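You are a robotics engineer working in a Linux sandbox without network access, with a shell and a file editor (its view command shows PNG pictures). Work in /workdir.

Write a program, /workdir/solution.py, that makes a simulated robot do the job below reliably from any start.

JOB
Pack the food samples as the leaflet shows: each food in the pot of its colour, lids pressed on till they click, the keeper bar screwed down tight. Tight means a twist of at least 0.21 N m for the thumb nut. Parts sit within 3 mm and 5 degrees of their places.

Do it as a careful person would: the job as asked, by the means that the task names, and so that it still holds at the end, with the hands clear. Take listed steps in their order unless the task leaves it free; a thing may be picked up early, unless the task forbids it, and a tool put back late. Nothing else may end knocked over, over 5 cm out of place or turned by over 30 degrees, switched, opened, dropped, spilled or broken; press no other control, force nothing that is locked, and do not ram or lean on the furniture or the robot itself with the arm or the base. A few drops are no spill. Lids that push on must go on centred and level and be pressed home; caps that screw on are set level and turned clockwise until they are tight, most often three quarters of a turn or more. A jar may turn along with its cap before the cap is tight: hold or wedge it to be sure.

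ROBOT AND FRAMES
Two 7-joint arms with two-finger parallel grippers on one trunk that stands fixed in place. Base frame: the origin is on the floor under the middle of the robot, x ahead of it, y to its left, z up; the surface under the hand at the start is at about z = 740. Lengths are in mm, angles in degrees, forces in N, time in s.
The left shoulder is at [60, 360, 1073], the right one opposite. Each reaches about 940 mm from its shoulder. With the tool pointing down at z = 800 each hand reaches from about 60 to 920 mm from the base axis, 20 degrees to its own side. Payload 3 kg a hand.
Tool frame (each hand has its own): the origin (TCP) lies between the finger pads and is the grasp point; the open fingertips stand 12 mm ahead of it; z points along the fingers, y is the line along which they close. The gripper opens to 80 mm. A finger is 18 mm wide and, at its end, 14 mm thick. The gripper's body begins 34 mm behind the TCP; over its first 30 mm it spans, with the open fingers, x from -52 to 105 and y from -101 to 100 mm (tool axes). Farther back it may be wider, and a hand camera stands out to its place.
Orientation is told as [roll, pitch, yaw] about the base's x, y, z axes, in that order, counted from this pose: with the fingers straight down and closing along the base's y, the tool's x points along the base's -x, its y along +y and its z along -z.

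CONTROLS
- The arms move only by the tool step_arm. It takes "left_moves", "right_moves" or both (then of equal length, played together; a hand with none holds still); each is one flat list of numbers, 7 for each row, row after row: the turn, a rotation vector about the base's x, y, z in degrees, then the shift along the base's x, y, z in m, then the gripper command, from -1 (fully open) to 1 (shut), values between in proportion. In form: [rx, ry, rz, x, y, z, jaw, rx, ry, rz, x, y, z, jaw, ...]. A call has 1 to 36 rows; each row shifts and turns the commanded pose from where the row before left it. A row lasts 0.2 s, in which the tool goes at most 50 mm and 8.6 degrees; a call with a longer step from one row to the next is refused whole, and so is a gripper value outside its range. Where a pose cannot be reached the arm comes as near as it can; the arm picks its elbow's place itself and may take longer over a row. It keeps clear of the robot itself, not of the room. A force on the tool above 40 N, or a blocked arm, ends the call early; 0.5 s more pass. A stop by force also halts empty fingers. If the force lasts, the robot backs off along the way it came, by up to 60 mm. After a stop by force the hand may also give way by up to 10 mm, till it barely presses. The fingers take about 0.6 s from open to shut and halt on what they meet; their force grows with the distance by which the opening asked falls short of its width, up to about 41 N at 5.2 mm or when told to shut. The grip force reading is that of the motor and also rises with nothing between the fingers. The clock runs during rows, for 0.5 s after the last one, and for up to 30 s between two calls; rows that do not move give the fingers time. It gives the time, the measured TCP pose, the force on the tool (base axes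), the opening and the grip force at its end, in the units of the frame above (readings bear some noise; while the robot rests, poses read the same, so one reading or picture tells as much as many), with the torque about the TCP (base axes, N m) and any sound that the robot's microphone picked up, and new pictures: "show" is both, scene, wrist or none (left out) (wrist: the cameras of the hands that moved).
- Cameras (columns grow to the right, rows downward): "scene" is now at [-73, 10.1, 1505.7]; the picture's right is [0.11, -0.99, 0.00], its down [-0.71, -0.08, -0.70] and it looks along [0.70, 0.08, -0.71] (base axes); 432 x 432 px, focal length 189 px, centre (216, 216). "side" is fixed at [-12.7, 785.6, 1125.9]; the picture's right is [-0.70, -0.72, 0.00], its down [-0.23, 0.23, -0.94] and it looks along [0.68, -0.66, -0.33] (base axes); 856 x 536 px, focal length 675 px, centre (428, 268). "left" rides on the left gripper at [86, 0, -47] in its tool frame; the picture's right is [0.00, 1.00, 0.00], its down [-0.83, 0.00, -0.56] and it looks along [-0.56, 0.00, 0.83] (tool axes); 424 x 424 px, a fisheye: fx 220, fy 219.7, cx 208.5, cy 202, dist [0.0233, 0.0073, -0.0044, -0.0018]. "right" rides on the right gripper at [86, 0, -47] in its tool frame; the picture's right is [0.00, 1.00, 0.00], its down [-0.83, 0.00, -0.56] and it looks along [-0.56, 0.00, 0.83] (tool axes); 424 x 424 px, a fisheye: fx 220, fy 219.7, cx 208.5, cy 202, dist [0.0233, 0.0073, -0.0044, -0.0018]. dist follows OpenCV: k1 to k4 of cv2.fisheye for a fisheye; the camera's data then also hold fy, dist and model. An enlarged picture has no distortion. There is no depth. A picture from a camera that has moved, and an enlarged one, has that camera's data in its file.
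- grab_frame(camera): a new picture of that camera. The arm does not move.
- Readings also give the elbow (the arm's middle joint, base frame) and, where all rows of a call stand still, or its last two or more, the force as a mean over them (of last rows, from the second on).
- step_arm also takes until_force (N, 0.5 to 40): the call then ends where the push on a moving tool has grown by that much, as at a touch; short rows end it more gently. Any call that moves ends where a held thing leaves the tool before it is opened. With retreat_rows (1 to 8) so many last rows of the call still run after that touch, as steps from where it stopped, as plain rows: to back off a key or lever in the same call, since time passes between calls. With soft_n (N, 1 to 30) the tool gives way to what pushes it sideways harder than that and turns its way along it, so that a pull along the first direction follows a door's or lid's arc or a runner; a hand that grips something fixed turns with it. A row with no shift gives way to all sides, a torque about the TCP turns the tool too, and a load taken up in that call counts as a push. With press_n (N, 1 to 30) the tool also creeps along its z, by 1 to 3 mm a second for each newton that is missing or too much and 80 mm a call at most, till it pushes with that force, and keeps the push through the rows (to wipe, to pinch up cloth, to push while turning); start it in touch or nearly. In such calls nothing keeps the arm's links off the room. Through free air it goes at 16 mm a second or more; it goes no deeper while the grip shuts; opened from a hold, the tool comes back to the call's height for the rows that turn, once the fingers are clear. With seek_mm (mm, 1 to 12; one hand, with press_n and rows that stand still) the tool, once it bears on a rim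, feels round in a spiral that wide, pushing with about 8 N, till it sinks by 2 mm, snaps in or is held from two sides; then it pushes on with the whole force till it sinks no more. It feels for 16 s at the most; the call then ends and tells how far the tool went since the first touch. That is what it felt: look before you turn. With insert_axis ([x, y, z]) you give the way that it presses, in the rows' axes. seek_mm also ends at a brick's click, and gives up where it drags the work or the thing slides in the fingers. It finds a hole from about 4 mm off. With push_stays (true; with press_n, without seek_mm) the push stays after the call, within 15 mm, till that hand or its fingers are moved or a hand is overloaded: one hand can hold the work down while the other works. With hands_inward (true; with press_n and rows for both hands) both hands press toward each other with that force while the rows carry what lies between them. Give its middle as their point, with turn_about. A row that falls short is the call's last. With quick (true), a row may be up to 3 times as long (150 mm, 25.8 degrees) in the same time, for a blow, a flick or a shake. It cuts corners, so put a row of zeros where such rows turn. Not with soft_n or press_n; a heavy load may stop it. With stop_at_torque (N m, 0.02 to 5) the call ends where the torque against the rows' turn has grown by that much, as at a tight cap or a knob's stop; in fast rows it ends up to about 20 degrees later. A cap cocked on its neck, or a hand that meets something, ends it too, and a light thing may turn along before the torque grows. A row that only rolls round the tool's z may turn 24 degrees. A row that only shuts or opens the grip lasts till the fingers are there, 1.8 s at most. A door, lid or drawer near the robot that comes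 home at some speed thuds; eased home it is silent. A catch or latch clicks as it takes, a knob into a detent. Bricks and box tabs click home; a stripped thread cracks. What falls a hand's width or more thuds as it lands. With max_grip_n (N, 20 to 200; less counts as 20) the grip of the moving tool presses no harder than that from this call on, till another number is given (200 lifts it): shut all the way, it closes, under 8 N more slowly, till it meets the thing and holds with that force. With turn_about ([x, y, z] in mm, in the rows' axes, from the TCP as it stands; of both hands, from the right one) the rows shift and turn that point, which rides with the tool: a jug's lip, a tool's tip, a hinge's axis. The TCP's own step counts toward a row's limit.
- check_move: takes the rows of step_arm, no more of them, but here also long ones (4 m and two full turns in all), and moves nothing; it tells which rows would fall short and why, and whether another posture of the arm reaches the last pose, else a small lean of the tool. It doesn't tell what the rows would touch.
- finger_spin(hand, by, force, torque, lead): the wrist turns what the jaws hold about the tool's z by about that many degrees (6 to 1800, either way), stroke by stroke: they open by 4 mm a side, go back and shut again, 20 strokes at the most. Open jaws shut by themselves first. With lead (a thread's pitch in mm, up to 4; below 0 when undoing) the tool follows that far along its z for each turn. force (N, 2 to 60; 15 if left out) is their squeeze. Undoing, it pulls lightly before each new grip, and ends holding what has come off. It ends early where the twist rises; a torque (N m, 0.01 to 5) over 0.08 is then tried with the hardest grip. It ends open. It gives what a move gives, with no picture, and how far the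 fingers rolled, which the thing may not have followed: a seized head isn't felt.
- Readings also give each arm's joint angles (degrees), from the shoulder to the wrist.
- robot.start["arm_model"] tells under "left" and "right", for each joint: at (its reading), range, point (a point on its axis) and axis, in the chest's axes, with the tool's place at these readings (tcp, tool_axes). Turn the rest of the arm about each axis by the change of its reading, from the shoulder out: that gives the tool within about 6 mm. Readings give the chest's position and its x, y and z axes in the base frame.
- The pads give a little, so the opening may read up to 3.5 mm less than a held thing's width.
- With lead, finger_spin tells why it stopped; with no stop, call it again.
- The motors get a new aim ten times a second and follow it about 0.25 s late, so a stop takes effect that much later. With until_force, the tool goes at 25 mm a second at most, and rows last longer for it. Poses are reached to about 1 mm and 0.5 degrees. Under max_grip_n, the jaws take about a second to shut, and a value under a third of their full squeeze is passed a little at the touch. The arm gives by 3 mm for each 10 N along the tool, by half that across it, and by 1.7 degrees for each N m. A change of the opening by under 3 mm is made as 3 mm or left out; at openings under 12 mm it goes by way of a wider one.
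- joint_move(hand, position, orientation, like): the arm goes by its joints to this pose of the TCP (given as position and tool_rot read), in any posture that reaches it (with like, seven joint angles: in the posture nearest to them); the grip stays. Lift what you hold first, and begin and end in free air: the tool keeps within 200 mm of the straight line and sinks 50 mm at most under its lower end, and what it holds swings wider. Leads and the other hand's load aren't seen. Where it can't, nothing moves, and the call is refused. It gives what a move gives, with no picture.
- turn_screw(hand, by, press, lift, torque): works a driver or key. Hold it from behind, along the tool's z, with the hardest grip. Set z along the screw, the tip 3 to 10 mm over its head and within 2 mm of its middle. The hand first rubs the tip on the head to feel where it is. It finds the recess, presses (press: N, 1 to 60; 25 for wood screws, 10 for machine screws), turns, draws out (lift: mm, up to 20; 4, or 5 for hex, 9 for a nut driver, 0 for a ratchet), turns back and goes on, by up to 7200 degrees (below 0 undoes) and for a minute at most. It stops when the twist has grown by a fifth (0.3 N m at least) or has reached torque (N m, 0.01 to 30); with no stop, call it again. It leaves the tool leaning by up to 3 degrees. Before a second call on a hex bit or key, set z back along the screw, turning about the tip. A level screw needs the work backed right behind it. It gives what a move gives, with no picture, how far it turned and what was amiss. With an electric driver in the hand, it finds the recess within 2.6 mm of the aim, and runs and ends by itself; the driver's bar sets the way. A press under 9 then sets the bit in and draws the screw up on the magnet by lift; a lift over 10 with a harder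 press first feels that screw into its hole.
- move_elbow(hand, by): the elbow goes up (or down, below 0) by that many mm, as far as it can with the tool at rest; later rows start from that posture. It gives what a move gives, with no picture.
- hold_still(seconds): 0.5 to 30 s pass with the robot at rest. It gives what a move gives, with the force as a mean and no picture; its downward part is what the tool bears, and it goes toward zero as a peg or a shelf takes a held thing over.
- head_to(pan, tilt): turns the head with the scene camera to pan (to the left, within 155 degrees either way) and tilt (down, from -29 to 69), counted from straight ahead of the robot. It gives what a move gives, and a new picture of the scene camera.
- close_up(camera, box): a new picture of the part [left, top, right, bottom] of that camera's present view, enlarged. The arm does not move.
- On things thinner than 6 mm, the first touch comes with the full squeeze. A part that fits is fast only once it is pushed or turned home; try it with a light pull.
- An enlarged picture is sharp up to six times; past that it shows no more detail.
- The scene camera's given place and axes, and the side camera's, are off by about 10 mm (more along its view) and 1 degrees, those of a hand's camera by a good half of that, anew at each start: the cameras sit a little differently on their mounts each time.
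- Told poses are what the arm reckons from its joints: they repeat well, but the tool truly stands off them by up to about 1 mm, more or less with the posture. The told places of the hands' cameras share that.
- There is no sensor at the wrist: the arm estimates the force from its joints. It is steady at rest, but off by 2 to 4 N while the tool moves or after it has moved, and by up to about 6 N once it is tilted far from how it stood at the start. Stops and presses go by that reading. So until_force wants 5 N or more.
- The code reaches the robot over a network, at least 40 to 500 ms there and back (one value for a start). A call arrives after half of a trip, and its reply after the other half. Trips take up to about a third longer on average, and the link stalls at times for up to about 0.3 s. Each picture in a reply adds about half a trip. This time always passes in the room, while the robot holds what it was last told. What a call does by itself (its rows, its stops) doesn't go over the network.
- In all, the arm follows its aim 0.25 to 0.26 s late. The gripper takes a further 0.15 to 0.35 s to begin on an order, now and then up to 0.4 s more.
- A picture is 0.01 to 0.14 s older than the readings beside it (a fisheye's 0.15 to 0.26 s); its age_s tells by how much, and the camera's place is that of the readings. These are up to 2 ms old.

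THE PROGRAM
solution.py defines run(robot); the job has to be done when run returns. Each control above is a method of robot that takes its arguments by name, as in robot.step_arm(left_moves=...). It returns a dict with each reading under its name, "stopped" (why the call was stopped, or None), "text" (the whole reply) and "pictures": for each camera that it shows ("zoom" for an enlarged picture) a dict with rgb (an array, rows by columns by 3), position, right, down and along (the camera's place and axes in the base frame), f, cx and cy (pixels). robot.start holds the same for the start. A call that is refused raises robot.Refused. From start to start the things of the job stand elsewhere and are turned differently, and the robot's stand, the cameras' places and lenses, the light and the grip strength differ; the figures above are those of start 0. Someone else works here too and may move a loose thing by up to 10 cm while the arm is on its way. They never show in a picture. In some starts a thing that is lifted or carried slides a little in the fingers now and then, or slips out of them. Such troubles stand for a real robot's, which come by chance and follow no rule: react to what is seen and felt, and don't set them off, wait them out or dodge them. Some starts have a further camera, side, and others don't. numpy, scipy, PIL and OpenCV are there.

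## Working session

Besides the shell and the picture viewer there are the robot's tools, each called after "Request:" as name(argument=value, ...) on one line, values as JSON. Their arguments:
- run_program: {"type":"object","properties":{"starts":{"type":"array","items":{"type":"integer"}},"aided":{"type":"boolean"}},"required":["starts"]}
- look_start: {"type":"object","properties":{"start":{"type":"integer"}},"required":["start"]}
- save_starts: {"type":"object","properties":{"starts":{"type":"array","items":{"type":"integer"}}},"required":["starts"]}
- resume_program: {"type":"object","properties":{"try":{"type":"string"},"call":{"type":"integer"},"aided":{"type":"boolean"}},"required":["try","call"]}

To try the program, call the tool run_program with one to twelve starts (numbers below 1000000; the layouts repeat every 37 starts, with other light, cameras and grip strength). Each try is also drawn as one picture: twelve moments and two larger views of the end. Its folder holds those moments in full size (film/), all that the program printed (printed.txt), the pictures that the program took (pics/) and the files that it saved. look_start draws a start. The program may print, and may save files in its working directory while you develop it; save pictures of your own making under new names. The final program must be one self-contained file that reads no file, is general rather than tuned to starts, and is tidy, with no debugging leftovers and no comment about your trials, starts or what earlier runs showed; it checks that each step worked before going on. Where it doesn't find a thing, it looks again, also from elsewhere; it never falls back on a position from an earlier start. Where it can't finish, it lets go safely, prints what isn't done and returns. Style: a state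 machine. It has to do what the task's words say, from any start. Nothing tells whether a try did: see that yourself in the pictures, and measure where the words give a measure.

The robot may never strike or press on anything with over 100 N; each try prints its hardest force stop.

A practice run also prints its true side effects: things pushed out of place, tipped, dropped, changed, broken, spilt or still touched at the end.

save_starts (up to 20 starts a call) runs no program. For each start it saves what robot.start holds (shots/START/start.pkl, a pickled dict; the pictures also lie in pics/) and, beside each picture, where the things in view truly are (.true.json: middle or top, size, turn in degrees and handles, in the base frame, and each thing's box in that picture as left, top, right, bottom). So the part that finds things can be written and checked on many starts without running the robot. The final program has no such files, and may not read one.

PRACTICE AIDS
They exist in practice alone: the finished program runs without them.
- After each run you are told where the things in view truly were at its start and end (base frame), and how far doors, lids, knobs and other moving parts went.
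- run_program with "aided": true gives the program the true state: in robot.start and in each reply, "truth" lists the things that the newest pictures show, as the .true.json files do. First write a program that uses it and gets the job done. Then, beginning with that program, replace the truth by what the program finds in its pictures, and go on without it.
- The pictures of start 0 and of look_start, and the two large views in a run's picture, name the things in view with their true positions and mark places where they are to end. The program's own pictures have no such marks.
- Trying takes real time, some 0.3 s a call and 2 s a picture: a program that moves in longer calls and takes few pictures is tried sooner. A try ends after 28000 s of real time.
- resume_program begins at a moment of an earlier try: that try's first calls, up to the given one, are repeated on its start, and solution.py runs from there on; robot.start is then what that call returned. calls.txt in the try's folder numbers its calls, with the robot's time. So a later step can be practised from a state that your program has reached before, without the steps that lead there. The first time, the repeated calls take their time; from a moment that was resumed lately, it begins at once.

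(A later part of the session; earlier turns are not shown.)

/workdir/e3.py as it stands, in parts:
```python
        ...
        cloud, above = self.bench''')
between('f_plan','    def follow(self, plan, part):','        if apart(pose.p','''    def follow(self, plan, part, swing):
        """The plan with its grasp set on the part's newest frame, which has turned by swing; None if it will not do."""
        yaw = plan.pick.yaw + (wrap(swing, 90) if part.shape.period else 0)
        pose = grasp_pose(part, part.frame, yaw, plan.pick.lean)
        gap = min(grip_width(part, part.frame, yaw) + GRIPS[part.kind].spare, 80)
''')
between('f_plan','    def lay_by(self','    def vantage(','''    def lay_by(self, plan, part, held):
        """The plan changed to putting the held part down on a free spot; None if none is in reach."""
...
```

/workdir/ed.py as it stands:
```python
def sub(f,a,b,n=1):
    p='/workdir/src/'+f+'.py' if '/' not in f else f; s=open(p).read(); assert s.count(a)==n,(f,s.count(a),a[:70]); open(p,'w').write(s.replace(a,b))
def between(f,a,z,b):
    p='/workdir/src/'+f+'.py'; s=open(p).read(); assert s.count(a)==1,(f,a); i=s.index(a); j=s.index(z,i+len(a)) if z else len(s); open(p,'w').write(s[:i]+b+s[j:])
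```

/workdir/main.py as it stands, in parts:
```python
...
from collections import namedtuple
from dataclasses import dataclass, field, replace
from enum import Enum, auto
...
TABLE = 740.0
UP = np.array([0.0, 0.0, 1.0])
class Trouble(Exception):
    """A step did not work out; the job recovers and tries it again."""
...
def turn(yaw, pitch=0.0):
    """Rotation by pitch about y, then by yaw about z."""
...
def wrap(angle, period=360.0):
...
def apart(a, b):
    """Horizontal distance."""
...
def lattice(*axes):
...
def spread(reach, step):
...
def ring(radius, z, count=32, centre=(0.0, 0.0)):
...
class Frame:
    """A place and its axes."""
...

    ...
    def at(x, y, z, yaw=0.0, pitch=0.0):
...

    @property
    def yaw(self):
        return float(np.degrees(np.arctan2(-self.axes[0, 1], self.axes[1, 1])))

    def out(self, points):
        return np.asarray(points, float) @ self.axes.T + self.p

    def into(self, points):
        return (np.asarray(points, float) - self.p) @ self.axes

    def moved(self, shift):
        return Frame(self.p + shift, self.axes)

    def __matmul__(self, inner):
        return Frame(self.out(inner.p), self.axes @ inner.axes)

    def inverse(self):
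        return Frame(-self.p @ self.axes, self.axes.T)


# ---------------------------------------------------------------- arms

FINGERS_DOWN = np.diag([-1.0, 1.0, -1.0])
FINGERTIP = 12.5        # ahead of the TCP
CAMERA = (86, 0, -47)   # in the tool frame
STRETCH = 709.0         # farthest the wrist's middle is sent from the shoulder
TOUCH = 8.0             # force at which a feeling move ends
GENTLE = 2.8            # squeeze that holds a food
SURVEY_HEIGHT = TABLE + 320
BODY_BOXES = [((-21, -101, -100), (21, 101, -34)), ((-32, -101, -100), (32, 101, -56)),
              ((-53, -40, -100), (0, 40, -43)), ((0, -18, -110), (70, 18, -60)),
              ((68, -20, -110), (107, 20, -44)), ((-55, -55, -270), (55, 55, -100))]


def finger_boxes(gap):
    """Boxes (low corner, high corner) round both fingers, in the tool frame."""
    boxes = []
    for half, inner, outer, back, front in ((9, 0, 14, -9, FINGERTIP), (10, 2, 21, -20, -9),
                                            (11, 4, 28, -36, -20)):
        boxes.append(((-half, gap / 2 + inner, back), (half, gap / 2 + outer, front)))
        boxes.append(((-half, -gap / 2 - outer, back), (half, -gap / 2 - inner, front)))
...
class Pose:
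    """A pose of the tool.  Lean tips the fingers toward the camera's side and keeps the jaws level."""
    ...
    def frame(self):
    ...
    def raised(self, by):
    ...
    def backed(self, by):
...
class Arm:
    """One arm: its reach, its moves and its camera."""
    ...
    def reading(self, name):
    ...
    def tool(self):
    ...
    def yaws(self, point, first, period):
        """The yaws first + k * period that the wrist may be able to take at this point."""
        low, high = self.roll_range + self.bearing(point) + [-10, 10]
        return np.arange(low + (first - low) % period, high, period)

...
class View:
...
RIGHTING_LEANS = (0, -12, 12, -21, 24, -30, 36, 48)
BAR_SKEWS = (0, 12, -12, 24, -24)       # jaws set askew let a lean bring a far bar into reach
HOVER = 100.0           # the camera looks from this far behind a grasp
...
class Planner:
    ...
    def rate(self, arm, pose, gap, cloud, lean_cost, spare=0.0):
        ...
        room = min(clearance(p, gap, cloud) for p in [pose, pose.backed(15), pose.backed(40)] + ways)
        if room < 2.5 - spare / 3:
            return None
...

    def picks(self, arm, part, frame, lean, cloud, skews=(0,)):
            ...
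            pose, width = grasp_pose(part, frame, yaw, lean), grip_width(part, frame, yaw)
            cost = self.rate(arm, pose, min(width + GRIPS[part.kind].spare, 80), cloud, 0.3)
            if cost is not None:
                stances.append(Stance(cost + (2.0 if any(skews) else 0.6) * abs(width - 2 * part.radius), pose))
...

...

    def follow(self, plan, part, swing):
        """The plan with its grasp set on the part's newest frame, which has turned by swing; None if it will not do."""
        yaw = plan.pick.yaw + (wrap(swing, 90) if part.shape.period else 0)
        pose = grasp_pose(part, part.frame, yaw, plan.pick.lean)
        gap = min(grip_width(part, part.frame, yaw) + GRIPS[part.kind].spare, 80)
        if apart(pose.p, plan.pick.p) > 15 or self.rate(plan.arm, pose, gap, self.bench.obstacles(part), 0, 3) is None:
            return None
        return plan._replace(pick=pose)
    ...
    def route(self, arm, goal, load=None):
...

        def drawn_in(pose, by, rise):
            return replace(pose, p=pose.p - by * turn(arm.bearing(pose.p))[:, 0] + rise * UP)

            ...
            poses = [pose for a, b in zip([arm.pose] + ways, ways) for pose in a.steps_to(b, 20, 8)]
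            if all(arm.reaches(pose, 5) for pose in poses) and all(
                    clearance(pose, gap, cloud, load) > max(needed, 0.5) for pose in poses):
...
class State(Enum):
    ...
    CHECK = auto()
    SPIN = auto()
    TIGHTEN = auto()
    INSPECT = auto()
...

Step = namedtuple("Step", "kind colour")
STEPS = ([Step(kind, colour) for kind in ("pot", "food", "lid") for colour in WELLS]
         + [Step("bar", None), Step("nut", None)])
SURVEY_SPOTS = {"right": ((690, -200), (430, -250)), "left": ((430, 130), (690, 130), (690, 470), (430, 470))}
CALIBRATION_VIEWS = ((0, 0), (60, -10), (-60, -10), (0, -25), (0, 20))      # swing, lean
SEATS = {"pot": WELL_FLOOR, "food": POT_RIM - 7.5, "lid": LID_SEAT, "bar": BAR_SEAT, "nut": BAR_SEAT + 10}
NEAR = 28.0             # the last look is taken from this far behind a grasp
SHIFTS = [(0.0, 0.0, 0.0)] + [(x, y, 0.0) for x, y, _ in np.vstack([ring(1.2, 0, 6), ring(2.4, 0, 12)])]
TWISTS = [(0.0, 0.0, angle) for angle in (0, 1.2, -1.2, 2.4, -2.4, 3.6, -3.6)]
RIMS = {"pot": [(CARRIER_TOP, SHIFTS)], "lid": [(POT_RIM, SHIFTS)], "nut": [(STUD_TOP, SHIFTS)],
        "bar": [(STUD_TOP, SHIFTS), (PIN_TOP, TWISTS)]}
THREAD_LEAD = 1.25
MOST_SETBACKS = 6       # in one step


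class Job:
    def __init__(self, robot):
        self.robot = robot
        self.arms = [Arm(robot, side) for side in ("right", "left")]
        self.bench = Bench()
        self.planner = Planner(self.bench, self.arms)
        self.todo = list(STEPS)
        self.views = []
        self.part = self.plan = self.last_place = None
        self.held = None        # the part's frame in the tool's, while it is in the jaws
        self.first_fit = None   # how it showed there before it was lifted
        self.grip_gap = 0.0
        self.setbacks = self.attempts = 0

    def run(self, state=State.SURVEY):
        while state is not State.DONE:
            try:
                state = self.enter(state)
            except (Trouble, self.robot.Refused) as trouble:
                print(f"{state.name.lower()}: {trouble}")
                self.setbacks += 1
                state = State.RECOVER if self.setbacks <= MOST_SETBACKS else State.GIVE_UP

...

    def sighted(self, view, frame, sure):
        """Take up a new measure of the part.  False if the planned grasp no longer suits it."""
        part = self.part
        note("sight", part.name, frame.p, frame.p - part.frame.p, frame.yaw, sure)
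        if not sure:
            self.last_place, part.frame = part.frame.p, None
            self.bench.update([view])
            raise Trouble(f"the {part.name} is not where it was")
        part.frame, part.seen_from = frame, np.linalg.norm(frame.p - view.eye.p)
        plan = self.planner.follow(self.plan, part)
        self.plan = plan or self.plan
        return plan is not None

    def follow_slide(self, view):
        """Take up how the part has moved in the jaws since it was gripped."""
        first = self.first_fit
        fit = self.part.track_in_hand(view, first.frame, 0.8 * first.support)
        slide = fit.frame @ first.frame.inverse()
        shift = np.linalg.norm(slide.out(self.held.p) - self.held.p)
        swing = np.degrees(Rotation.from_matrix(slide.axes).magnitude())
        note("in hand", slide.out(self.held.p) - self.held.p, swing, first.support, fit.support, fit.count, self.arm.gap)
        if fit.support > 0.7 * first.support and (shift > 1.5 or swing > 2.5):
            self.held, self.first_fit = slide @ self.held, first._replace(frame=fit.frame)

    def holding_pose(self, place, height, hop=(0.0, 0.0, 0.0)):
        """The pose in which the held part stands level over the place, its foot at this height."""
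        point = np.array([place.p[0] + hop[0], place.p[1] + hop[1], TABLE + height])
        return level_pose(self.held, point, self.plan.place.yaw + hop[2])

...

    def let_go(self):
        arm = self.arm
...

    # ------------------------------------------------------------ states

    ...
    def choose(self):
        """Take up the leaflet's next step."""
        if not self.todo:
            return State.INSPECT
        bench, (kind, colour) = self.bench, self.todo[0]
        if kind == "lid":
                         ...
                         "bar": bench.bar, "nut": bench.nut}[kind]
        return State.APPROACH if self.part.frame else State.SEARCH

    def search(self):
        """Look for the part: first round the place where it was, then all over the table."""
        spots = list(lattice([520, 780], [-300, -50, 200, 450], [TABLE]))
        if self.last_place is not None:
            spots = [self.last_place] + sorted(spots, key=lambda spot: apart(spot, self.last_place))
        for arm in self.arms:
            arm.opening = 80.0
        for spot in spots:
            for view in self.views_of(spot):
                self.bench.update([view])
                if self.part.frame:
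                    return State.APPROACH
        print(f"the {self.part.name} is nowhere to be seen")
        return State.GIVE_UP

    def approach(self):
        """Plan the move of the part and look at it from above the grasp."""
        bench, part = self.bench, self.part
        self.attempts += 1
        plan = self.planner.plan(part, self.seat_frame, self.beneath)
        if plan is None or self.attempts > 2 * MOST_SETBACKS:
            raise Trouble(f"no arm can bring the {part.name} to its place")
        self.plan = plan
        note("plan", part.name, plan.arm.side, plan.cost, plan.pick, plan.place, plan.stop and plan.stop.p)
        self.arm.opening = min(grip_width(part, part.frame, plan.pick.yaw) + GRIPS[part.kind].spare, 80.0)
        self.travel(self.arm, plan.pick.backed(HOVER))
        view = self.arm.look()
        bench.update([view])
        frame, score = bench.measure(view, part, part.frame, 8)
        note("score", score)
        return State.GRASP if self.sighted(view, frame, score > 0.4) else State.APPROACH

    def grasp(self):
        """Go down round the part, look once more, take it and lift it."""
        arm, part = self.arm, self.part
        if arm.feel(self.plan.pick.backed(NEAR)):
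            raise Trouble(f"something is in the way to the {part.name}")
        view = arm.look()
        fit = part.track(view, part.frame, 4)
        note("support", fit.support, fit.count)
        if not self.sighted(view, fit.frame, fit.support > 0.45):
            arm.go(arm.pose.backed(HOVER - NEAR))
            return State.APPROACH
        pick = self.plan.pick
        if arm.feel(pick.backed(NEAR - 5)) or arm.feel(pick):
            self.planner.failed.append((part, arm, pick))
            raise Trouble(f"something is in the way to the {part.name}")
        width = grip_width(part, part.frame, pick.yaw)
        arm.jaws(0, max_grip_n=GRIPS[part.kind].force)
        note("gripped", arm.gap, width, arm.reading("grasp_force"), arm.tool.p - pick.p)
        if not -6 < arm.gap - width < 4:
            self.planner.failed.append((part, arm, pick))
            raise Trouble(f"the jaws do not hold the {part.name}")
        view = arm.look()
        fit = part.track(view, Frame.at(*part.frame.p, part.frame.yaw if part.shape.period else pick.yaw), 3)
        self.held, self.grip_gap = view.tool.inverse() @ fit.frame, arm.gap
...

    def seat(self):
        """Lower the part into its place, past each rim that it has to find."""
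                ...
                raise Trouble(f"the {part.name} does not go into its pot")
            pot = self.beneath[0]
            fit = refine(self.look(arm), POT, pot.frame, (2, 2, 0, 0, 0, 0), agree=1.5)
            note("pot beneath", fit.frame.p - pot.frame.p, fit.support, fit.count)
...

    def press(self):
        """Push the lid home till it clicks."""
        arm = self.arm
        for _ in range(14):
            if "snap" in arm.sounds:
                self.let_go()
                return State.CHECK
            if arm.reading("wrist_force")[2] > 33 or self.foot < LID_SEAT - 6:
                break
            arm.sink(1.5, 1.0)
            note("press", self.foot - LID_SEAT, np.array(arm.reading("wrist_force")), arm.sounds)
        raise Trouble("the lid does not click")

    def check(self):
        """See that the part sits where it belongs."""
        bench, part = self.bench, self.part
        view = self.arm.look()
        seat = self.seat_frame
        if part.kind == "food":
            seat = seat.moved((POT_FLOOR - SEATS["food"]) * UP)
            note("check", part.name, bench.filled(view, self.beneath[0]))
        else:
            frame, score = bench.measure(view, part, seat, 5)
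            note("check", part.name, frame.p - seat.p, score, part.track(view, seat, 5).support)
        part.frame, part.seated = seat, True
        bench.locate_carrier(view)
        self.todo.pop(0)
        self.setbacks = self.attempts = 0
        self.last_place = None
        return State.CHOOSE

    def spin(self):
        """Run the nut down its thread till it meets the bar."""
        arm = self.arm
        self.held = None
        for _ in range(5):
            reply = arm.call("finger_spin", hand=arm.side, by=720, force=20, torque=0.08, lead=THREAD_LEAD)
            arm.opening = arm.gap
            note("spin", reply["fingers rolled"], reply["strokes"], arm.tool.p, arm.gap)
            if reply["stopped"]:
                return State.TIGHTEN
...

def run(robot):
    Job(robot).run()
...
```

```bash
cd /workdir; cat > t26.py <<'E'
from tr import *
class R: pass
r=R(); r.start=pickle.load(open(f'shots/24/start.pkl','rb')); arm=Arm(r,'right'); F=Frame.at(905,-200,752,-89)
print(arm.roll_range)
bar=F.out(lattice(spread(110,5),spread(27,4.5),[10])); out=[]
for skew in (-12,-18,-24,-28):
 for base in (91,-89):
  for lean in (-30,-24,-18,-12,0,12,18,24,30,36,42):
   for cant in (0,6,9,12):
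    for off in (0,40):
        yaw=base+skew; c=cant*(1 if base<0 else -1)
        A=turn(yaw)@Rotation.from_euler('x',c,degrees=True).as_matrix()@turn(0,lean)@FINGERS_DOWN
        t=np.radians(lean); h=4.5-30*np.sin(np.radians(cant))+12.5*np.cos(t)+9*abs(np.sin(t))
        T=Frame(F.p+[0,-off,h]+7*np.sin(t)*turn(yaw)[:,0],A); x,y,z=T.into(arm.shoulder); s=np.hypot(np.hypot(x,y)-88,z+207); roll=np.degrees(np.arctan2(y,x))
        low=min(T.out(lattice(*zip(*b)))[:,2].min() for b in BODY_BOXES)-740; fl=min(T.out(lattice(*zip(*b)))[:,2].min() for b in finger_boxes(76))-740
        P=T.into(bar); Bx=np.array(BODY_BOXES,float); d=np.sqrt((np.maximum(np.maximum(Bx[:,0]-P[:,None],P[:,None]-Bx[:,1]),0)**2).sum(2).min())
        if s<717 and low>3 and d>2: out.append((cant,-skew,base,lean,off,round(s),round(roll),round(low),round(fl,1),round(d)))
print('cant skew base lean off stretch roll body finger bar')
for o in sorted(out)[:40]: print(*o)
E
python3 t26.py
```

```text
[-105.  195.]
cant skew base lean off stretch roll body finger bar
0 28 -89 42 40 715 -103 28 16.5 6
6 24 -89 36 40 714 -101 28 8.0 11
6 24 -89 42 0 714 -98 21 8.0 4
6 24 -89 42 40 712 -96 21 8.0 4
6 28 -89 30 40 713 -109 35 8.0 18
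6 28 -89 36 0 712 -107 28 8.0 11
6 28 -89 36 40 709 -105 28 8.0 11
6 28 -89 42 0 709 -102 21 8.0 4
6 28 -89 42 40 706 -99 21 8.0 4
6 28 91 -30 40 713 71 11 8.0 16
9 24 -89 24 40 717 -109 33 3.9 23
9 24 -89 30 0 716 -107 30 3.9 16
9 24 -89 30 40 712 -104 30 3.9 16
9 24 -89 36 0 712 -102 25 3.9 9
9 24 -89 36 40 709 -99 25 3.9 9
9 24 -89 42 0 710 -96 17 3.9 3
9 24 -89 42 40 708 -94 17 3.9 3
9 24 91 -30 40 712 76 9 3.9 14
9 24 91 -24 40 717 71 20 3.9 20
9 28 -89 24 40 713 -113 33 3.9 24
9 28 -89 30 0 712 -112 30 3.9 17
9 28 -89 30 40 708 -109 30 3.9 17
9 28 -89 36 0 708 -106 25 3.9 10
9 28 -89 36 40 704 -103 25 3.9 10
9 28 -89 42 0 705 -100 17 3.9 3
9 28 -89 42 40 702 -98 17 3.9 3
9 28 91 -30 0 712 68 9 3.9 3
9 28 91 -30 40 708 71 9 3.9 15
9 28 91 -24 40 713 67 20 3.9 21
12 18 -89 24 40 716 -101 26 -0.2 20
12 18 -89 30 0 717 -99 23 -0.2 13
12 18 -89 30 40 713 -97 23 -0.2 13
12 18 -89 36 0 715 -94 19 -0.2 6
12 18 -89 36 40 712 -91 19 -0.2 7
12 18 91 -30 40 713 83 6 -0.2 12
12 18 91 -24 40 716 79 18 -0.2 17
12 24 -89 18 40 716 -113 29 -0.2 26
12 24 -89 24 0 715 -112 26 -0.2 21
12 24 -89 24 40 711 -108 26 -0.2 21
12 24 -89 30 0 711 -106 23 -0.2 15
```

```bash
cd /workdir; cat > e4.py <<'E'
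from ed import *
sub('b_arm','self.bearing(point) + [-10, 10]','self.bearing(point) + [-30, 30]')
sub('f_plan','BAR_SKEWS = (0, 12, -12, 24, -24)       # jaws','BAR_SKEWS = (0, 12, -12, 24, -24, 32, -32)      # jaws')
sub('f_plan','''min(width + GRIPS[part.kind].spare, 80), cloud, 0.3)
''','''min(width + GRIPS[part.kind].spare, 80), cloud, 0.3,
                             6 * (abs(wrap(yaw - frame.yaw, 90)) > 30 and any(skews)))
''')
sub('f_plan','''        if apart(pose.p, plan.pick.p) > 15 or self.rate(plan.arm, pose, gap, self.bench.obstacles(part), 0, 3) is None:
''','''        rating = self.rate(plan.arm, pose, gap, self.bench.obstacles(part), 0, 8 if part.kind == "bar" else 3)
        if rating is None or apart(pose.p, plan.pick.p) > 15:
''')
E
python3 e4.py;  BAR=1 python3 t11.py 1 3 8 24 35| tr -d '|' | tr -s ' '; cat > t26.py <<'E'
from tr import *
class R: pass
r=R(); r.start=pickle.load(open(f'shots/24/start.pkl','rb')); arm=Arm(r,'right'); B=Bench(); F=Frame.at(905,-200,752,-89)
for skew in (-28,-32,-35):
    o=[]
    for lean in (36,42):
      p0=grasp_pose(B.bar,F,-89+skew,lean)
      for p in (p0,p0.backed(28),p0.backed(100),p0.raised(60)):
        x,y,z=p.frame.into(arm.shoulder); o.append((round(np.hypot(np.hypot(x,y)-88,z+207)),round(arm.roll(p))))
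    print(skew,o,grip_width(B.bar,F,-89+skew))
E
python3 t26.py
```

```text
1 r-6(0)[600. 220.]-105>l(0) 1s
3 r-12(-12)[540. 280.]-81>l(0) 1s
8 r(0) 0s
24 NONE 0s
35 r-18(-12)[570. 310.]45>l(0) 1s
-28 [(722, -110), (709, -110), (680, -110), (712, -112), (718, -105), (704, -105), (672, -105), (706, -108)] 68.60271478046882
-32 [(717, -114), (703, -114), (671, -114), (706, -116), (712, -109), (697, -109), (661, -109), (700, -112)] 72.4238047082838
-35 [(713, -117), (698, -117), (664, -117), (702, -119), (708, -112), (692, -112), (653, -112), (696, -115)] 75.72473332805455
```

```bash
cd /workdir; cat > e4.py <<'E'
from ed import *
sub('f_plan','6 * (abs(wrap(yaw - frame.yaw, 90)) > 30','8 * (abs(wrap(yaw - frame.yaw, 90)) > 30')
sub('f_plan','0, 8 if part.kind == "bar" else 3)','0, 11 if part.kind == "bar" else 3)')
sub('f_plan','if room < 2.5 - spare / 3:','if room < (1.5 if spare else 2.5):')
sub('f_plan','''
        def drawn_in(''','''        spare = 5 if arm.reaches(arm.pose, 5) and arm.reaches(goal, 5) else 13

        def drawn_in(''')
sub('f_plan','arm.reaches(pose, 5) for pose in poses','arm.reaches(pose, spare) for pose in poses')

between('g_job','Step = namedtuple','    def run(self','''Step = namedtuple("Step", "kind colour")
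STEPS = ([Step(kind, colour) for kind in ("pot", "food", "lid") for colour in WELLS]
         + [Step("bar", None), Step("nut", None)])
SURVEY_SPOTS = {"right": ((690, -200), (430, -250)), "left": ((430, 130), (690, 130), (690, 470), (430, 470))}
CALIBRATION_VIEWS = ((0, 0), (60, -10), (-60, -10), (0, -25), (0, 20))      # swing, lean
SEATS = {"pot": WELL_FLOOR, "food": POT_RIM - 7.5, "lid": LID_SEAT, "bar": BAR_SEAT, "nut": BAR_SEAT + 10}
NEAR = 28.0             # the last look is taken from this far behind a grasp
SHIFTS = [(0.0, 0.0, 0.0)] + [(x, y, 0.0) for x, y, _ in np.vstack([ring(1.2, 0, 6), ring(2.4, 0, 12)])]
TWISTS = [(0.0, 0.0, angle) for angle in (0, 1.2, -1.2, 2.4, -2.4, 3.6, -3.6)]
RIMS = {"pot": [(CARRIER_TOP, SHIFTS)], "lid": [(POT_RIM, SHIFTS)], "nut": [(STUD_TOP, SHIFTS)],
        "bar": [(STUD_TOP, SHIFTS), (PIN_TOP, TWISTS)]}
THREAD_LEAD = 1.25
TIGHT, FIRM, HARDEST = 0.3, 0.42, 0.55      # twists of the nut, in N m
MOST_SETBACKS = 8       # in one step


class Job:
    """The state machine: each state is the method of its name, and returns the next state."""

    def __init__(self, robot):
        self.robot = robot
        self.arms = [Arm(robot, side) for side in ("right", "left")]
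        self.bench = Bench()
        self.planner = Planner(self.bench, self.arms)
        self.todo = list(STEPS)
        self.views = []
        self.part = self.plan = self.last_place = None
        self.held = None        # the part's frame in the tool's, while it is in the jaws
        self.first_fit = None   # how it showed there before it was lifted
        self.grip_gap = 0.0
        self.loose_lids = []    # seated lids that have not been heard to click
        self.failed_state = None
        self.setbacks = self.attempts = 0

''')
sub('g_job','''                self.setbacks += 1
''','''                self.setbacks, self.failed_state = self.setbacks + 1, state
''')
between('g_job','    @property\n    def holding(self):','    def sighted(','''    @property
    def holding(self):
        return self.held is not None and abs(self.arm.gap - self.grip_gap) < 5 and self.arm.squeeze > 0.9

    def load(self, arm):
        return (self.part, self.held) if self.held and arm is self.arm else None

    def move(self, arm, goal):
        arm.untwist()
        ways = self.planner.route(arm, goal, self.load(arm))
        if ways is None:
            raise Trouble(f"the {arm.side} arm finds no free way")
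        arm.go(*ways)

    def park(self, arms):
        for arm in arms:
            if np.linalg.norm(arm.pose.p - arm.rest.p) > 10:
                self.move(arm, arm.rest)

    def travel(self, arm, goal):
        """Send this arm to the goal, once the other one is out of the way."""
        self.park(other for other in self.arms if other is not arm)
        self.move(arm, goal)

    def look(self, arm):
        """A picture in which what the hand carries is masked."""
        view = arm.look()
        if self.load(arm):
            view.hide((view.tool @ self.held).out(self.part.shape.hull))
        return view

    def views_of(self, point):
        """Pictures of this place, one after the other, from all sides that an arm can reach."""
        arms = [self.arm] if self.held else sorted(self.arms, key=lambda arm: apart(arm.pose.p, point))
        past_bar = 150.0 * (self.held is not None and self.part.kind == "bar")
        for swing, side in ((0, 1), (50, -1), (-50, 1)):
            for arm in arms:
                target = np.array([*point[:2], TABLE]) + side * past_bar * turn(arm.bearing(point) + swing)[:, 1]
                pose = self.planner.vantage(arm, target, 210, swing, -10)
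                if pose and apart(pose.p, target) < 120 and self.planner.route(arm, pose, self.load(arm)):
                    self.travel(arm, pose)
                    yield self.look(arm)
                    break

    def find_carrier_again(self):
        if not any(self.bench.locate_carrier(view) for view in self.views_of(self.bench.carrier.p)):
            raise Trouble("the carrier is not in sight")

''')
between('g_job','    def sighted(','    def holding_pose','''    def sighted(self, view, frame, sure):
        """Take up a new measure of the part.  False if the planned grasp no longer suits it."""
        part = self.part
        note("sight", part.name, frame.p, frame.p - part.frame.p, frame.yaw, sure)
        if not sure:
            self.lose_sight(part.frame.p)
            self.bench.update([view])
            raise Trouble(f"the {part.name} is not where it was")
        part.frame, part.seen_from = frame, np.linalg.norm(frame.p - view.eye.p)
        plan = self.planner.follow(self.plan, part)
        self.plan = plan or self.plan
        return plan is not None

    def lose_sight(self, place):
        self.last_place, self.held, self.part.frame, self.part.pitch = place, None, None, 0

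    def follow_slide(self, view):
        """Take up how the part has moved in the jaws since it was gripped."""
        first = self.first_fit
        fit = self.part.track_in_hand(view, first.frame, 0.8 * first.support)
        slide = fit.frame @ first.frame.inverse()
        shift = np.linalg.norm(slide.out(self.held.p) - self.held.p)
        swing = np.degrees(Rotation.from_matrix(slide.axes).magnitude())
        note("in hand", slide.out(self.held.p) - self.held.p, swing, first.support, fit.support, fit.count, self.arm.gap)
        if fit.support > 0.7 * first.support and (shift > 1.5 or swing > 2.5):
            self.held, self.first_fit = slide @ self.held, first._replace(frame=fit.frame)

''')
# the plan remembers the yaw of the part it was made for
sub('f_plan','''    def follow(self, plan, part, swing):
        """The plan with its grasp set on the part's newest frame, which has turned by swing; None if it will not do."""
        yaw = plan.pick.yaw + (wrap(swing, 90) if part.shape.period else 0)
''','''    def follow(self, plan, part):
        """The plan with its grasp set on the part's newest frame; None if that grasp will not do."""
        yaw = plan.pick.yaw
        if part.shape.period:
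            skews = BAR_SKEWS if part.kind == "bar" else (0,)
            yaw += min((wrap(part.frame.yaw + skew - yaw, 90) for skew in skews), key=abs)
''')
between('g_job','    def let_go(self):','    # ------------------------------------------------------------ states','''    def let_go(self, spare=RELEASE_SPARE + 1):
        arm = self.arm
        push = arm.reading("wrist_force")[2]
        if push > 6:
            arm.sink(-0.3 * (push - 2), 3.0)
        self.part.frame, self.part.seen_from = arm.tool @ self.held, np.inf
        self.last_place, self.held = self.part.frame.p, None
        arm.jaws(arm.gap + spare)
        note("released", np.array(arm.reading("wrist_force")), arm.gap, arm.sounds)
        self.withdraw()

    def withdraw(self):
        self.arm.go(self.arm.pose.backed(12), stride=6)
        self.arm.go(self.arm.pose.backed(HOVER - 12), stride=30)

    def in_place(self, view):
        """Whether this view shows the present part where it belongs."""
        bench, part = self.bench, self.part
        bench.locate_carrier(view)
        if part.kind == "food":
            return bench.filled(view, self.beneath[0])
        frame, score = bench.measure(view, part, self.seat_frame, 5)
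        note("check", part.name, frame.p - self.seat_frame.p, score)
        return score > (0.3 if part.kind == "pot" else 0.5) and apart(frame.p, self.seat_frame.p) < 4

    def next_step(self):
        self.todo.pop(0)
        self.planner.failed, self.last_place = [], None
        self.setbacks = self.attempts = 0
        return State.CHOOSE

    def stroke(self, yaw):
        """Turn the nut a little, with a light push that keeps the carrier still.

        Returns the highest twist felt on the way and the twist that it held at the end.
        """
        arm = self.arm
        arm.settle(Pose(np.array([*self.bench.carrier.p[:2], arm.pose.p[2]]), yaw))
        slack, peak = arm.twist, 0.0
        arm.jaws(0, max_grip_n=200)
        if abs(arm.gap - self.grip_gap) > 4:
            raise Trouble("the jaws do not hold the thumb nut")
        height = arm.pose.p[2]
        arm.sink(3, 3)
        out = []
        for _ in range(8):
            arm.send([np.array([0, 0, -2.5, 0, 0, 0])])
            peak = max(peak, arm.twist - slack); out.append(arm.twist - slack)
            if peak > HARDEST:
                break
        wound, push = arm.twist, arm.reading("wrist_force")[2]
        arm.jaws(44)
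        held = wound - arm.twist
        arm.sink(arm.pose.p[2] - height, 4)
        note("stroke", yaw, arm.pose.yaw, np.array(out), held, push, arm.pose.p, arm.sounds.count("pop"), arm.sounds.count("snap"))
        return peak, held

''')
between('g_job','    def search(self):','    def approach(self):','''    def search(self):
        """Look for the part: first round the place where it was, then all over the table."""
        bench, part = self.bench, self.part
        spots = list(lattice([520, 780], [-300, -50, 200, 450], [TABLE]))
        if self.last_place is not None:
            spots = [self.last_place] + sorted(spots, key=lambda spot: apart(spot, self.last_place))
        for arm in self.arms:
            arm.opening = 80.0
        for spot in spots:
            views = list(self.views_of(spot))
            if views and part.kind == "food":
                bench.find_tray(views)
            bench.update(views, part)
            if part.frame and part.pitch and apart(part.frame.p, spot) > 30:
                self.lose_sight(part.frame.p)       # which way it lies shows better from close by
                bench.update(views + list(self.views_of(self.last_place)), part)
            if part.frame:
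                return State.APPROACH
        print(f"the {part.name} is nowhere to be seen")
        return State.GIVE_UP

''')
between('g_job','    def approach(self):','    def seat(self):','''    def approach(self):
        """Plan the move of the part and look at it from above the grasp."""
        bench, part = self.bench, self.part
        self.attempts += 1
        plan = self.planner.plan(part, self.seat_frame, self.beneath)
        if plan is None or self.attempts > 2 * MOST_SETBACKS:
            self.lose_sight(part.frame.p)
            raise Trouble(f"no arm can bring the {part.name} to its place")
        self.plan = plan
        note("plan", part.name, part.pitch, plan.arm.side, plan.cost, plan.pick, plan.place, plan.stop and plan.stop.p)
        self.arm.opening = min(grip_width(part, part.frame, plan.pick.yaw) + GRIPS[part.kind].spare, 80.0)
        self.travel(self.arm, plan.pick.backed(HOVER))
        view = self.arm.look()
        bench.update([view])
        frame, score = bench.measure(view, part, part.frame, 8)
        note("score", score)
        return State.GRASP if self.sighted(view, frame, score > (0.3 if part.pitch else 0.4)) else State.APPROACH

    def grasp(self):
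        """Go down round the part, look once more, take it and lift it."""
        arm, part = self.arm, self.part
        if arm.feel(self.plan.pick.backed(NEAR)):
            raise Trouble(f"something is in the way to the {part.name}")
        view = arm.look()
        fit = part.track(view, part.frame, 4)
        note("support", fit.support, fit.count)
        if not self.sighted(view, fit.frame, fit.support > 0.45):
            arm.go(arm.pose.backed(HOVER - NEAR))
            return State.APPROACH
        pick = self.plan.pick
        if arm.feel(pick.backed(NEAR - 5)) or arm.feel(pick):
            raise Trouble(f"something is in the way to the {part.name}")
        width = grip_width(part, part.frame, pick.yaw)
        if part.kind == "food":
            arm.pinch(width)
        else:
            arm.jaws(0, max_grip_n=GRIPS[part.kind].force)
        note("gripped", arm.gap, width, arm.squeeze, arm.tool.p - pick.p)
        if arm.squeeze < GENTLE or not min(width, 2 * part.radius) - 6 < arm.gap < width + 4:
            raise Trouble(f"the jaws do not hold the {part.name}")
        view = arm.look()
        yaw = part.frame.yaw if part.shape.period else pick.yaw
        skew = wrap(pick.yaw - yaw, 90)     # the closing jaws may have turned it by as much
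        fit = part.track(view, Frame.at(*part.frame.p, yaw), 3, np.linspace(0, skew, 1 + int(abs(skew) / 2)))
        self.held, self.grip_gap = view.tool.inverse() @ fit.frame, arm.gap
        self.first_fit = None if part.kind == "food" or part.pitch else part.track_in_hand(view, self.held, 0.0)
        note("held", self.held.p, fit.frame.p - part.frame.p, fit.frame.yaw - yaw, fit.support, fit.count)
        arm.go(pick.raised(12), stride=6)
        arm.go(pick.raised(CARRY_FOOT - part.frame.p[2]), stride=30)
        return State.CARRY

    def carry(self):
        """Bring the part over its place and see how it lies in the jaws and where the place now is."""
        arm, part, place = self.arm, self.part, self.plan.stop or self.seat_frame
        if part.kind == "pot" and part.pitch:
            part.pitch, self.held = turned_over(part, self.held, self.plan.place.lean)
        self.aim(place)
        self.travel(arm, self.holding_pose(place, CARRY_FOOT - TABLE))
        view = arm.look()
        if not self.holding:
            raise Trouble(f"the {part.name} has slipped out")
        if self.first_fit:
            self.follow_slide(view)
        if self.plan.stop:
            return State.SET_DOWN
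        view.hide((view.tool @ self.held).out(part.shape.hull))
        if not self.bench.locate_carrier(view):
            self.find_carrier_again()
            self.aim(self.seat_frame)
            self.travel(arm, self.holding_pose(self.seat_frame, CARRY_FOOT - TABLE))
        elif apart(place.p, self.seat_frame.p) > 6:
            raise Trouble("the carrier has been moved")
        self.aim(self.seat_frame)
        return State.SEAT

    def set_down(self):
        """Put the part on the spot from which it is taken up anew; a tipped pot comes to rest by itself."""
        arm, part, stop = self.arm, self.part, self.plan.stop
        if arm.feel(self.holding_pose(stop, stop.p[2] - TABLE + 9)):
            raise Trouble(f"something is in the way of the {part.name}")
        arm.sink(9.5, 1.5, until_force=6)
        note("set down", self.foot, np.array(arm.reading("wrist_force")))
        self.let_go(2 * RELEASE_SPARE)
        part.frame = Frame.at(*part.frame.p[:2], stop.p[2], part.frame.yaw)
        part.pitch = 90 * round(part.pitch / 90)
        return State.APPROACH

''')
between('g_job','''            pot = self.beneath[0]
            fit = refine''','        else:\n            offset','')
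between('g_job','    def press(self):','def run(robot):','''    def press(self):
        """Push the lid home till it clicks."""
        arm = self.arm
        for _ in range(14):
            if "snap" in arm.sounds:
                self.let_go()
                return State.CHECK
            if arm.reading("wrist_force")[2] > 33 or self.foot < LID_SEAT - 6:
                break
            arm.sink(1.5, 1.0)
            note("press", self.foot - LID_SEAT, np.array(arm.reading("wrist_force")), arm.sounds)
        raise Trouble("the lid does not click")

    def check(self):
        """See that the part sits where it belongs, from elsewhere too if there is doubt."""
        part = self.part
        if not (self.in_place(self.arm.look()) or any(map(self.in_place, self.views_of(self.seat_frame.p)))):
            self.lose_sight(self.seat_frame.p)
            raise Trouble(f"the {part.name} is not in its place")
        part.frame, part.seated = self.seat_frame, True
        if part.kind == "food":
            part.frame = part.frame.moved((POT_FLOOR - SEATS["food"]) * UP)
        if part.kind == "lid" and "snap" not in self.arm.sounds:
            self.loose_lids.append(part)
        return self.next_step()

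    def press_again(self):
        """Press on a lid that may not be home, with the shut fingertips."""
        arm, top = self.arm, self.loose_lids[0].frame.out([0, 0, LID.size[2] + FINGERTIP + 1])
        cloud = self.bench.obstacles(*self.bench.lids, *self.bench.pots.values())
        rated = [(self.planner.rate(arm, Pose(top, yaw), 0, cloud, 0), yaw) for yaw in arm.yaws(top, 0, 15)]
        _, yaw = min((entry for entry in rated if entry[0] is not None), default=(None, None))
        if yaw is None:
            raise Trouble("a lid cannot be reached")
        arm.opening = 0.0
        self.travel(arm, Pose(top + 50 * UP, yaw))
        if arm.feel(Pose(top + 8 * UP, yaw)) or not arm.sink(22, 1.0, until_force=26):
            raise Trouble("a lid is not on its pot")
        note("pressed again", arm.tool.p - top, np.array(arm.reading("wrist_force")), arm.sounds[-40:])
        self.withdraw()
        self.loose_lids.pop(0)
        return State.CHOOSE

    def spin(self):
        """Run the nut down its thread till it meets the bar."""
        arm, self.held = self.arm, None
        self.part.frame, self.part.seated = self.seat_frame, True
        for _ in range(5):
            reply = arm.call("finger_spin", hand=arm.side, by=720, force=20, torque=0.08, lead=THREAD_LEAD)
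            arm.opening = arm.gap
            note("spin", reply["fingers rolled"], reply["strokes"], arm.tool.p, arm.gap)
            if reply["stopped"]:
                return State.TIGHTEN
        raise Trouble("the nut does not come down on the bar")

    def tighten(self):
        """Turn the nut in short strokes: it rubs on the bar for a while before it comes to its stop."""
        arm, bench = self.arm, self.bench
        above = grasp_pose(bench.nut, self.seat_frame, 0, 0)
        first, last = arm.bearing(above.p) + arm.roll_range[::-1] + [-15, 30]
        arm.opening, arm.sounds = 44.0, ""
        if apart(arm.pose.p, above.p) > 5 or arm.pose.p[2] > above.p[2] + 15:
            self.travel(arm, Pose(above.p + 60 * UP, first))
        arm.go(Pose(np.array([*above.p[:2], arm.pose.p[2]]), first))
        if arm.feel(Pose(above.p, first - 6)):
            raise Trouble("something is in the way to the thumb nut")
        firm, tightest = 0, 0.0
        while firm < 3 and arm.pose.yaw > last:
            before = bench.carrier
            peak, held = self.stroke(arm.pose.yaw)
            view = arm.look()
            view.hide(self.seat_frame.out(NUT.hull))
            if bench.locate_carrier(view) and wrap(before.yaw - bench.carrier.yaw) > 5:
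                break                       # the carrier has begun to turn along
            firm, tightest = (firm + 1 if peak > FIRM else 0), max(tightest, held)
        arm.call("hold_still", seconds=2.0)
        if arm.sounds.count("pop") > arm.sounds.count("snap"):
            self.loose_lids = list(bench.lids)
        self.withdraw()
        if tightest < TIGHT:
            raise Trouble("the nut is not tight yet")
        return self.next_step()

    def inspect(self):
        """A last look at the packed carrier, and the hands away from it."""
        bench, unseen = self.bench, [*self.bench.lids, self.bench.bar, self.bench.nut]
        for view in self.views_of(bench.carrier.p):
            if bench.locate_carrier(view):
                fits = {part: part.track(view, part.frame, 3) for part in unseen}
                note("inspect", *[f"{p.kind} {f.support:.2f} {apart(f.frame.p, p.frame.p):.1f}" for p, f in fits.items()])
                unseen = [part for part, fit in fits.items()
                          if fit.support < 0.4 or apart(fit.frame.p, part.frame.p) > 3]
            if not unseen:
                break
        for part in unseen:
            print(f"not seen in its place: {part.name}")
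        self.park(self.arms)
        return State.DONE

    def recover(self):
        """Get clear of what went wrong and decide how to go on."""
        if not self.bench.stood:
            return State.SURVEY
        if self.plan is None:
            return State.CHOOSE
        arm, part = self.arm, self.part
        if self.held:
            arm.call("hold_still", seconds=1.0)
        if self.holding:
            if self.foot < CARRY_FOOT - TABLE - 2:
                arm.go(arm.pose.raised(CARRY_FOOT - TABLE - self.foot), stride=8)
            if self.setbacks % 2 == 0 or self.plan.stop:
                self.planner.failed.append((arm, self.plan.place))
                self.plan = self.planner.lay_by(self.plan, part, self.held) or self.plan
            return State.CARRY
        lost_at_seat = self.held and self.failed_state in (State.SEAT, State.PRESS)
        if self.held:
            self.lose_sight(arm.tool.p)
        elif part.frame and self.failed_state in (State.APPROACH, State.GRASP):
            self.planner.failed.append((arm, self.plan.pick))
        if arm.tool.p[2] < CARRY_FOOT + 30:
            if self.failed_state is not State.PRESS_AGAIN:
                arm.jaws(max(arm.opening, arm.gap + RELEASE_SPARE))
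            self.withdraw()
        return State.CHECK if lost_at_seat and part.kind != "nut" else State.CHOOSE

    def give_up(self):
        """Put down what is held, take the hands away and tell what is left."""
        left = [" ".join(filter(None, reversed(step))) for step in self.todo] + ["lid pressed home"] * len(self.loose_lids)
        print("not done:", ", ".join(left) or "the last look")
        for stage in (self.recover, self.unload, lambda: self.park(self.arms)):
            with suppress(Trouble, self.robot.Refused):
                stage()
        return State.DONE

    def unload(self):
        """Lay the held part on a free spot, or else on whatever is beneath the hand."""
        plan = self.holding and self.planner.lay_by(self.plan, self.part, self.held)
        if plan:
            self.plan = plan
            with suppress(Trouble):
                self.carry()
                self.set_down()
        if self.holding:
            self.arm.sink(self.foot, 4, until_force=6)
            self.let_go()


''')
sub('g_job','''    SPIN = auto()
''','''    PRESS_AGAIN = auto()
    SPIN = auto()
''')
sub('g_job','''        if not self.todo:
            return State.INSPECT
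''','''        if self.loose_lids:
            return State.PRESS_AGAIN
        if not self.todo:
            return State.INSPECT
''')
sub('g_job','''        return State.APPROACH if self.part.frame else State.SEARCH''','''        if self.part.seated:            # the nut is on its thread
            return State.TIGHTEN
        return State.APPROACH if self.part.frame else State.SEARCH''')
sub('a_head','from dataclasses','from contextlib import suppress\nfrom dataclasses')
E
python3 e4.py;  BAR=1 python3 t11.py 1 3 24 35| tr -d '|' | tr -s ' '; cat > t27.py <<'E'
from tr import *
import collections
res=collections.defaultdict(list)
for s in (2,6,9,11,13,16,17):
    T=Trace(f'025_start{s}'); L=T.looks()
    for n,st,_ in T.snaps:
        if st!='CARRY': continue
        j=T.job(n,'CARRY'); k=[m for m in L if m>n]
        if not k or j.plan.stop or not j.held: continue
        k=k[0]; v=T.view(k,j)
        if apart(v.tool.p,j.seat_frame.p)>15 or (j.part.kind in('food','lid') and s not in(9,13)): continue
        v.hide((v.tool@j.held).out(j.part.shape.hull)); c=j.bench.carrier; main._LOG.clear(); ok=j.bench.locate_carrier(v)
        w=main._LOG[0].split()[-3:]; res[j.part.kind].append((float(w[0]),int(w[1]),ok,apart(c.p,j.bench.carrier.p)))
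        if not ok or j.part.kind=='bar': print(s,k,j.part.name,main._LOG[0][8:])
for k,v in res.items(): v=np.array(v,float); print(k,len(v),*[np.percentile(c,[0,10,50,100]) for c in v.T])
E
python3 t27.py | cut -c1-200 | tail -32
```

```text
1 r-6(0)[600. 220.]-105>l(0) 1s
3 r-12(-12)[540. 280.]-81>l(0) 1s
24 r42(-32)[570. 310.]1>l(0) 1s
35 r-18(-12)[570. 310.]45>l(0) 1s
6 510 keeper bar arrier 4 [-0.73  0.88  0.  ] 0.01 0.65 182 0.27
6 519 keeper bar arrier 4 [-0.72  0.48  0.  ] -0.09 0.70 183 0.25
6 546 keeper bar arrier 4 [0.23 0.29 0.  ] 0.10 0.86 185 0.26
11 504 keeper bar arrier 4 [-0.41  1.13  0.  ] 0.35 0.59 125 0.14
11 513 keeper bar arrier 4 [-0.43  1.05  0.  ] 0.30 0.52 114 0.14
16 485 keeper bar arrier 4 [0.27 0.16 0.  ] 0.36 0.62 190 0.21
16 494 keeper bar arrier 4 [ 0.28 -0.67  0.  ] -0.04 0.59 187 0.23
16 521 keeper bar arrier 4 [-0.3  0.1  0. ] -0.12 0.80 178 0.22
16 530 keeper bar arrier 4 [-0.21 -0.27  0.  ] -0.13 0.76 181 0.22
16 556 keeper bar arrier 4 [ 0.09 -0.1   0.  ] 0.00 0.80 181 0.22
16 565 keeper bar arrier 4 [-0.02  0.01  0.  ] -0.07 0.77 182 0.23
16 591 keeper bar arrier 4 [0.1  0.01 0.  ] 0.02 0.80 186 0.20
17 487 keeper bar arrier 4 [-1.78  0.67  0.  ] -0.01 0.75 179 0.27
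17 496 keeper bar arrier 4 [-1.5   0.71  0.  ] -0.05 0.82 180 0.24
17 522 keeper bar arrier 4 [-1.54  0.68  0.  ] -0.06 0.80 181 0.23
pot 42 [0.74 0.83 0.98 1.  ] [191. 200. 234. 323.] [1. 1. 1. 1.] [0.03 0.15 0.36 0.96]
bar 15 [0.52 0.59 0.76 0.86] [114.  146.2 181.  190. ] [0. 1. 1. 1.] [0.   0.06 0.37 1.91]
nut 2 [0.75 0.76 0.81 0.88] [425.  426.3 431.5 438. ] [1. 1. 1. 1.] [0.5  0.59 0.96 1.42]
food 12 [0.68 0.76 0.81 0.93] [213. 221. 268. 309.] [1. 1. 1. 1.] [0.24 0.39 0.69 1.26]
lid 20 [0.63 0.64 0.69 0.94] [185.  194.7 265.  354. ] [1. 1. 1. 1.] [0.21 0.26 0.47 1.38]
```

```bash
cd /workdir; grep -c "def press_again" src/g_job.py; cat > e5.py <<'E'
from ed import *
between('e_bench','    def locate_carrier(self, view):','    @staticmethod\n    def filled','''    def fit_carrier(self, view, reach, swing, blur):
        pixel = np.linalg.norm(self.carrier.out([0, 0, POT_RIM]) - view.eye.p) / view.focal[0]
        frame = search(view, self.loaded_carrier(view, self.carrier), self.carrier, reach,
                       spread(swing, blur), blur=blur)
        shape = self.loaded_carrier(view, frame)
        fit = refine(view, shape, search(view, shape, frame, 2 * blur, (-1, 0, 1)),
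                     (5, 5, 0, 0, 0, 3), (3, 1.5, 1.5), agree=np.clip(0.8 / pixel, 0.8, 1.3))
        note("carrier", reach, fit.frame.p - self.carrier.p, fit.frame.yaw - self.carrier.yaw, fit.support, fit.count)
        return fit if fit.count > 60 else fit._replace(support=0.0)

    def locate_carrier(self, view):
        """Measure the carrier anew, also if it has been moved; its load goes along.  False if it is not seen."""
        fit = self.fit_carrier(view, 4, 1, 1.5)
        if fit.support < 0.55:
            fit = max(self.fit_carrier(view, 24, 6, 1.5), self.fit_carrier(view, 112, 36, 3.0),
                      key=lambda wider: wider.support)
        if fit.support < 0.55:
            return False
        for part in self.parts:
            if part.seated:
                part.frame = fit.frame @ (self.carrier.inverse() @ part.frame)
        self.carrier = fit.frame
        return True

''')
E
python3 e5.py; cat > t28.py <<'E'
from tr import *
rng=np.random.default_rng(0); out={}
for s in (9,17):
    T=Trace(f'025_start{s}'); L=T.looks(); C=[n for n,st,_ in T.snaps if st=='CARRY']
    for n in C[::3]+C[-2:]:
        j=T.job(n,'CARRY'); k=[m for m in L if m>n]
        if not k or j.plan.stop or not j.held: continue
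        v=T.view(k[0],j)
        if apart(v.tool.p,j.seat_frame.p)>15: continue
        v.hide((v.tool@j.held).out(j.part.shape.hull)); B=j.bench; c=B.carrier
        for d in ((70,8,3),(rng.uniform(-60,60),rng.uniform(-60,60),rng.uniform(-20,20))):
            w=c@Frame.at(d[0],d[1],0,d[2])
            for p in B.parts:
                if p.seated: p.frame=w@(B.carrier.inverse()@p.frame)
            B.carrier=w; ok=B.locate_carrier(v); out.setdefault(j.part.kind,[]).append('miss' if not ok else 'ok' if apart(B.carrier.p,c.p)<3 else 'WRONG')
print(out)
E
time python3 t28.py
```

```text
1
{'pot': ['ok', 'ok', 'ok', 'ok', 'ok', 'ok', 'ok', 'ok'], 'food': ['ok', 'ok', 'ok', 'ok', 'ok', 'ok', 'ok', 'ok'], 'lid': ['ok', 'ok', 'ok', 'ok', 'ok', 'ok', 'ok', 'ok', 'ok', 'ok', 'ok', 'ok', 'ok', 'ok'], 'bar': ['ok', 'ok', 'ok', 'ok', 'ok', 'ok'], 'nut': ['ok', 'ok']}
real	4m36.269s
user	3m25.405s
sys	0m36.992s
```

```bash
cd /workdir; cat > x6.py <<'E'
def experiment(j,s):
    Job.inspect=lambda self: State.DONE
    j.todo=j.todo[:1]; j.run(s)
E
python3 build.py 025_start14 48 SEARCH x6.py
```

```text
/workdir/runs/025_start14 (48, 'SEARCH')
```

Request:
resume_program(try="runs/025_start14", call=48)

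```text
start 14: the program ran to its end; ended at 222 s after 52 calls; force stops 0; side effects: none; picture: runs/031_start14/film.png
truly, at the start (base frame, mm): sample carrier middle [610.0, 128.0, 782.0], turned -104.0 degrees; white sample pot middle [703.0, 374.0, 762.0], turned 29.0 degrees; rice ball middle [458.0, -274.0, 756.0], turned -69.0 degrees; brown sample pot middle [697.0, 513.0, 762.0], turned 130.0 degrees; chicken bite middle [519.0, -194.0, 755.0], turned -55.0 degrees; orange sample pot middle [791.0, 580.0, 762.0], turned 174.0 degrees; carrot round middle [441.0, -131.0, 755.0], turned -83.0 degrees; yellow sample pot middle [617.0, 334.0, 762.0], turned 4.0 degrees; small corn round middle [450.0, -202.0, 754.0], turned -76.0 degrees; green sample pot middle [609.0, 445.0, 762.0], turned -176.0 degrees; chayote cube middle [510.0, -122.0, 755.0], turned -62.0 degrees; red sample pot middle [525.0, 438.0, 762.0], turned 174.0 degrees; watermelon cube middle [528.0, -265.0, 755.0], turned -48.0 degrees; keeper bar middle [711.0, -152.0, 757.0], turned -89.0 degrees; pot lid middle [437.0, 629.0, 747.0], turned -23.0 degrees; pot lid middle [428.0, 366.0, 747.0], turned -105.0 degrees
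truly, at the end (base frame, mm): sample carrier middle [610.0, 128.0, 782.0], turned -104.0 degrees; white sample pot middle [703.0, 374.0, 762.0], turned 29.0 degrees; rice ball middle [458.0, -274.0, 756.0], turned -69.0 degrees; brown sample pot middle [697.0, 512.0, 762.0], turned 130.0 degrees; chicken bite middle [519.0, -194.0, 755.0], turned -55.0 degrees; orange sample pot middle [635.0, 37.0, 769.0], turned -175.0 degrees; carrot round middle [441.0, -131.0, 755.0], turned -83.0 degrees; yellow sample pot middle [617.0, 334.0, 762.0], turned 4.0 degrees; small corn round middle [450.0, -202.0, 754.0], turned -76.0 degrees; green sample pot middle [609.0, 445.0, 762.0], turned -176.0 degrees; chayote cube middle [510.0, -122.0, 755.0], turned -62.0 degrees; red sample pot middle [525.0, 438.0, 762.0], turned 174.0 degrees; watermelon cube middle [528.0, -265.0, 755.0], turned -48.0 degrees; keeper bar middle [711.0, -152.0, 757.0], turned -89.0 degrees; pot lid middle [437.0, 629.0, 747.0], turned -23.0 degrees; pot lid middle [428.0, 366.0, 747.0], turned -105.0 degrees
```

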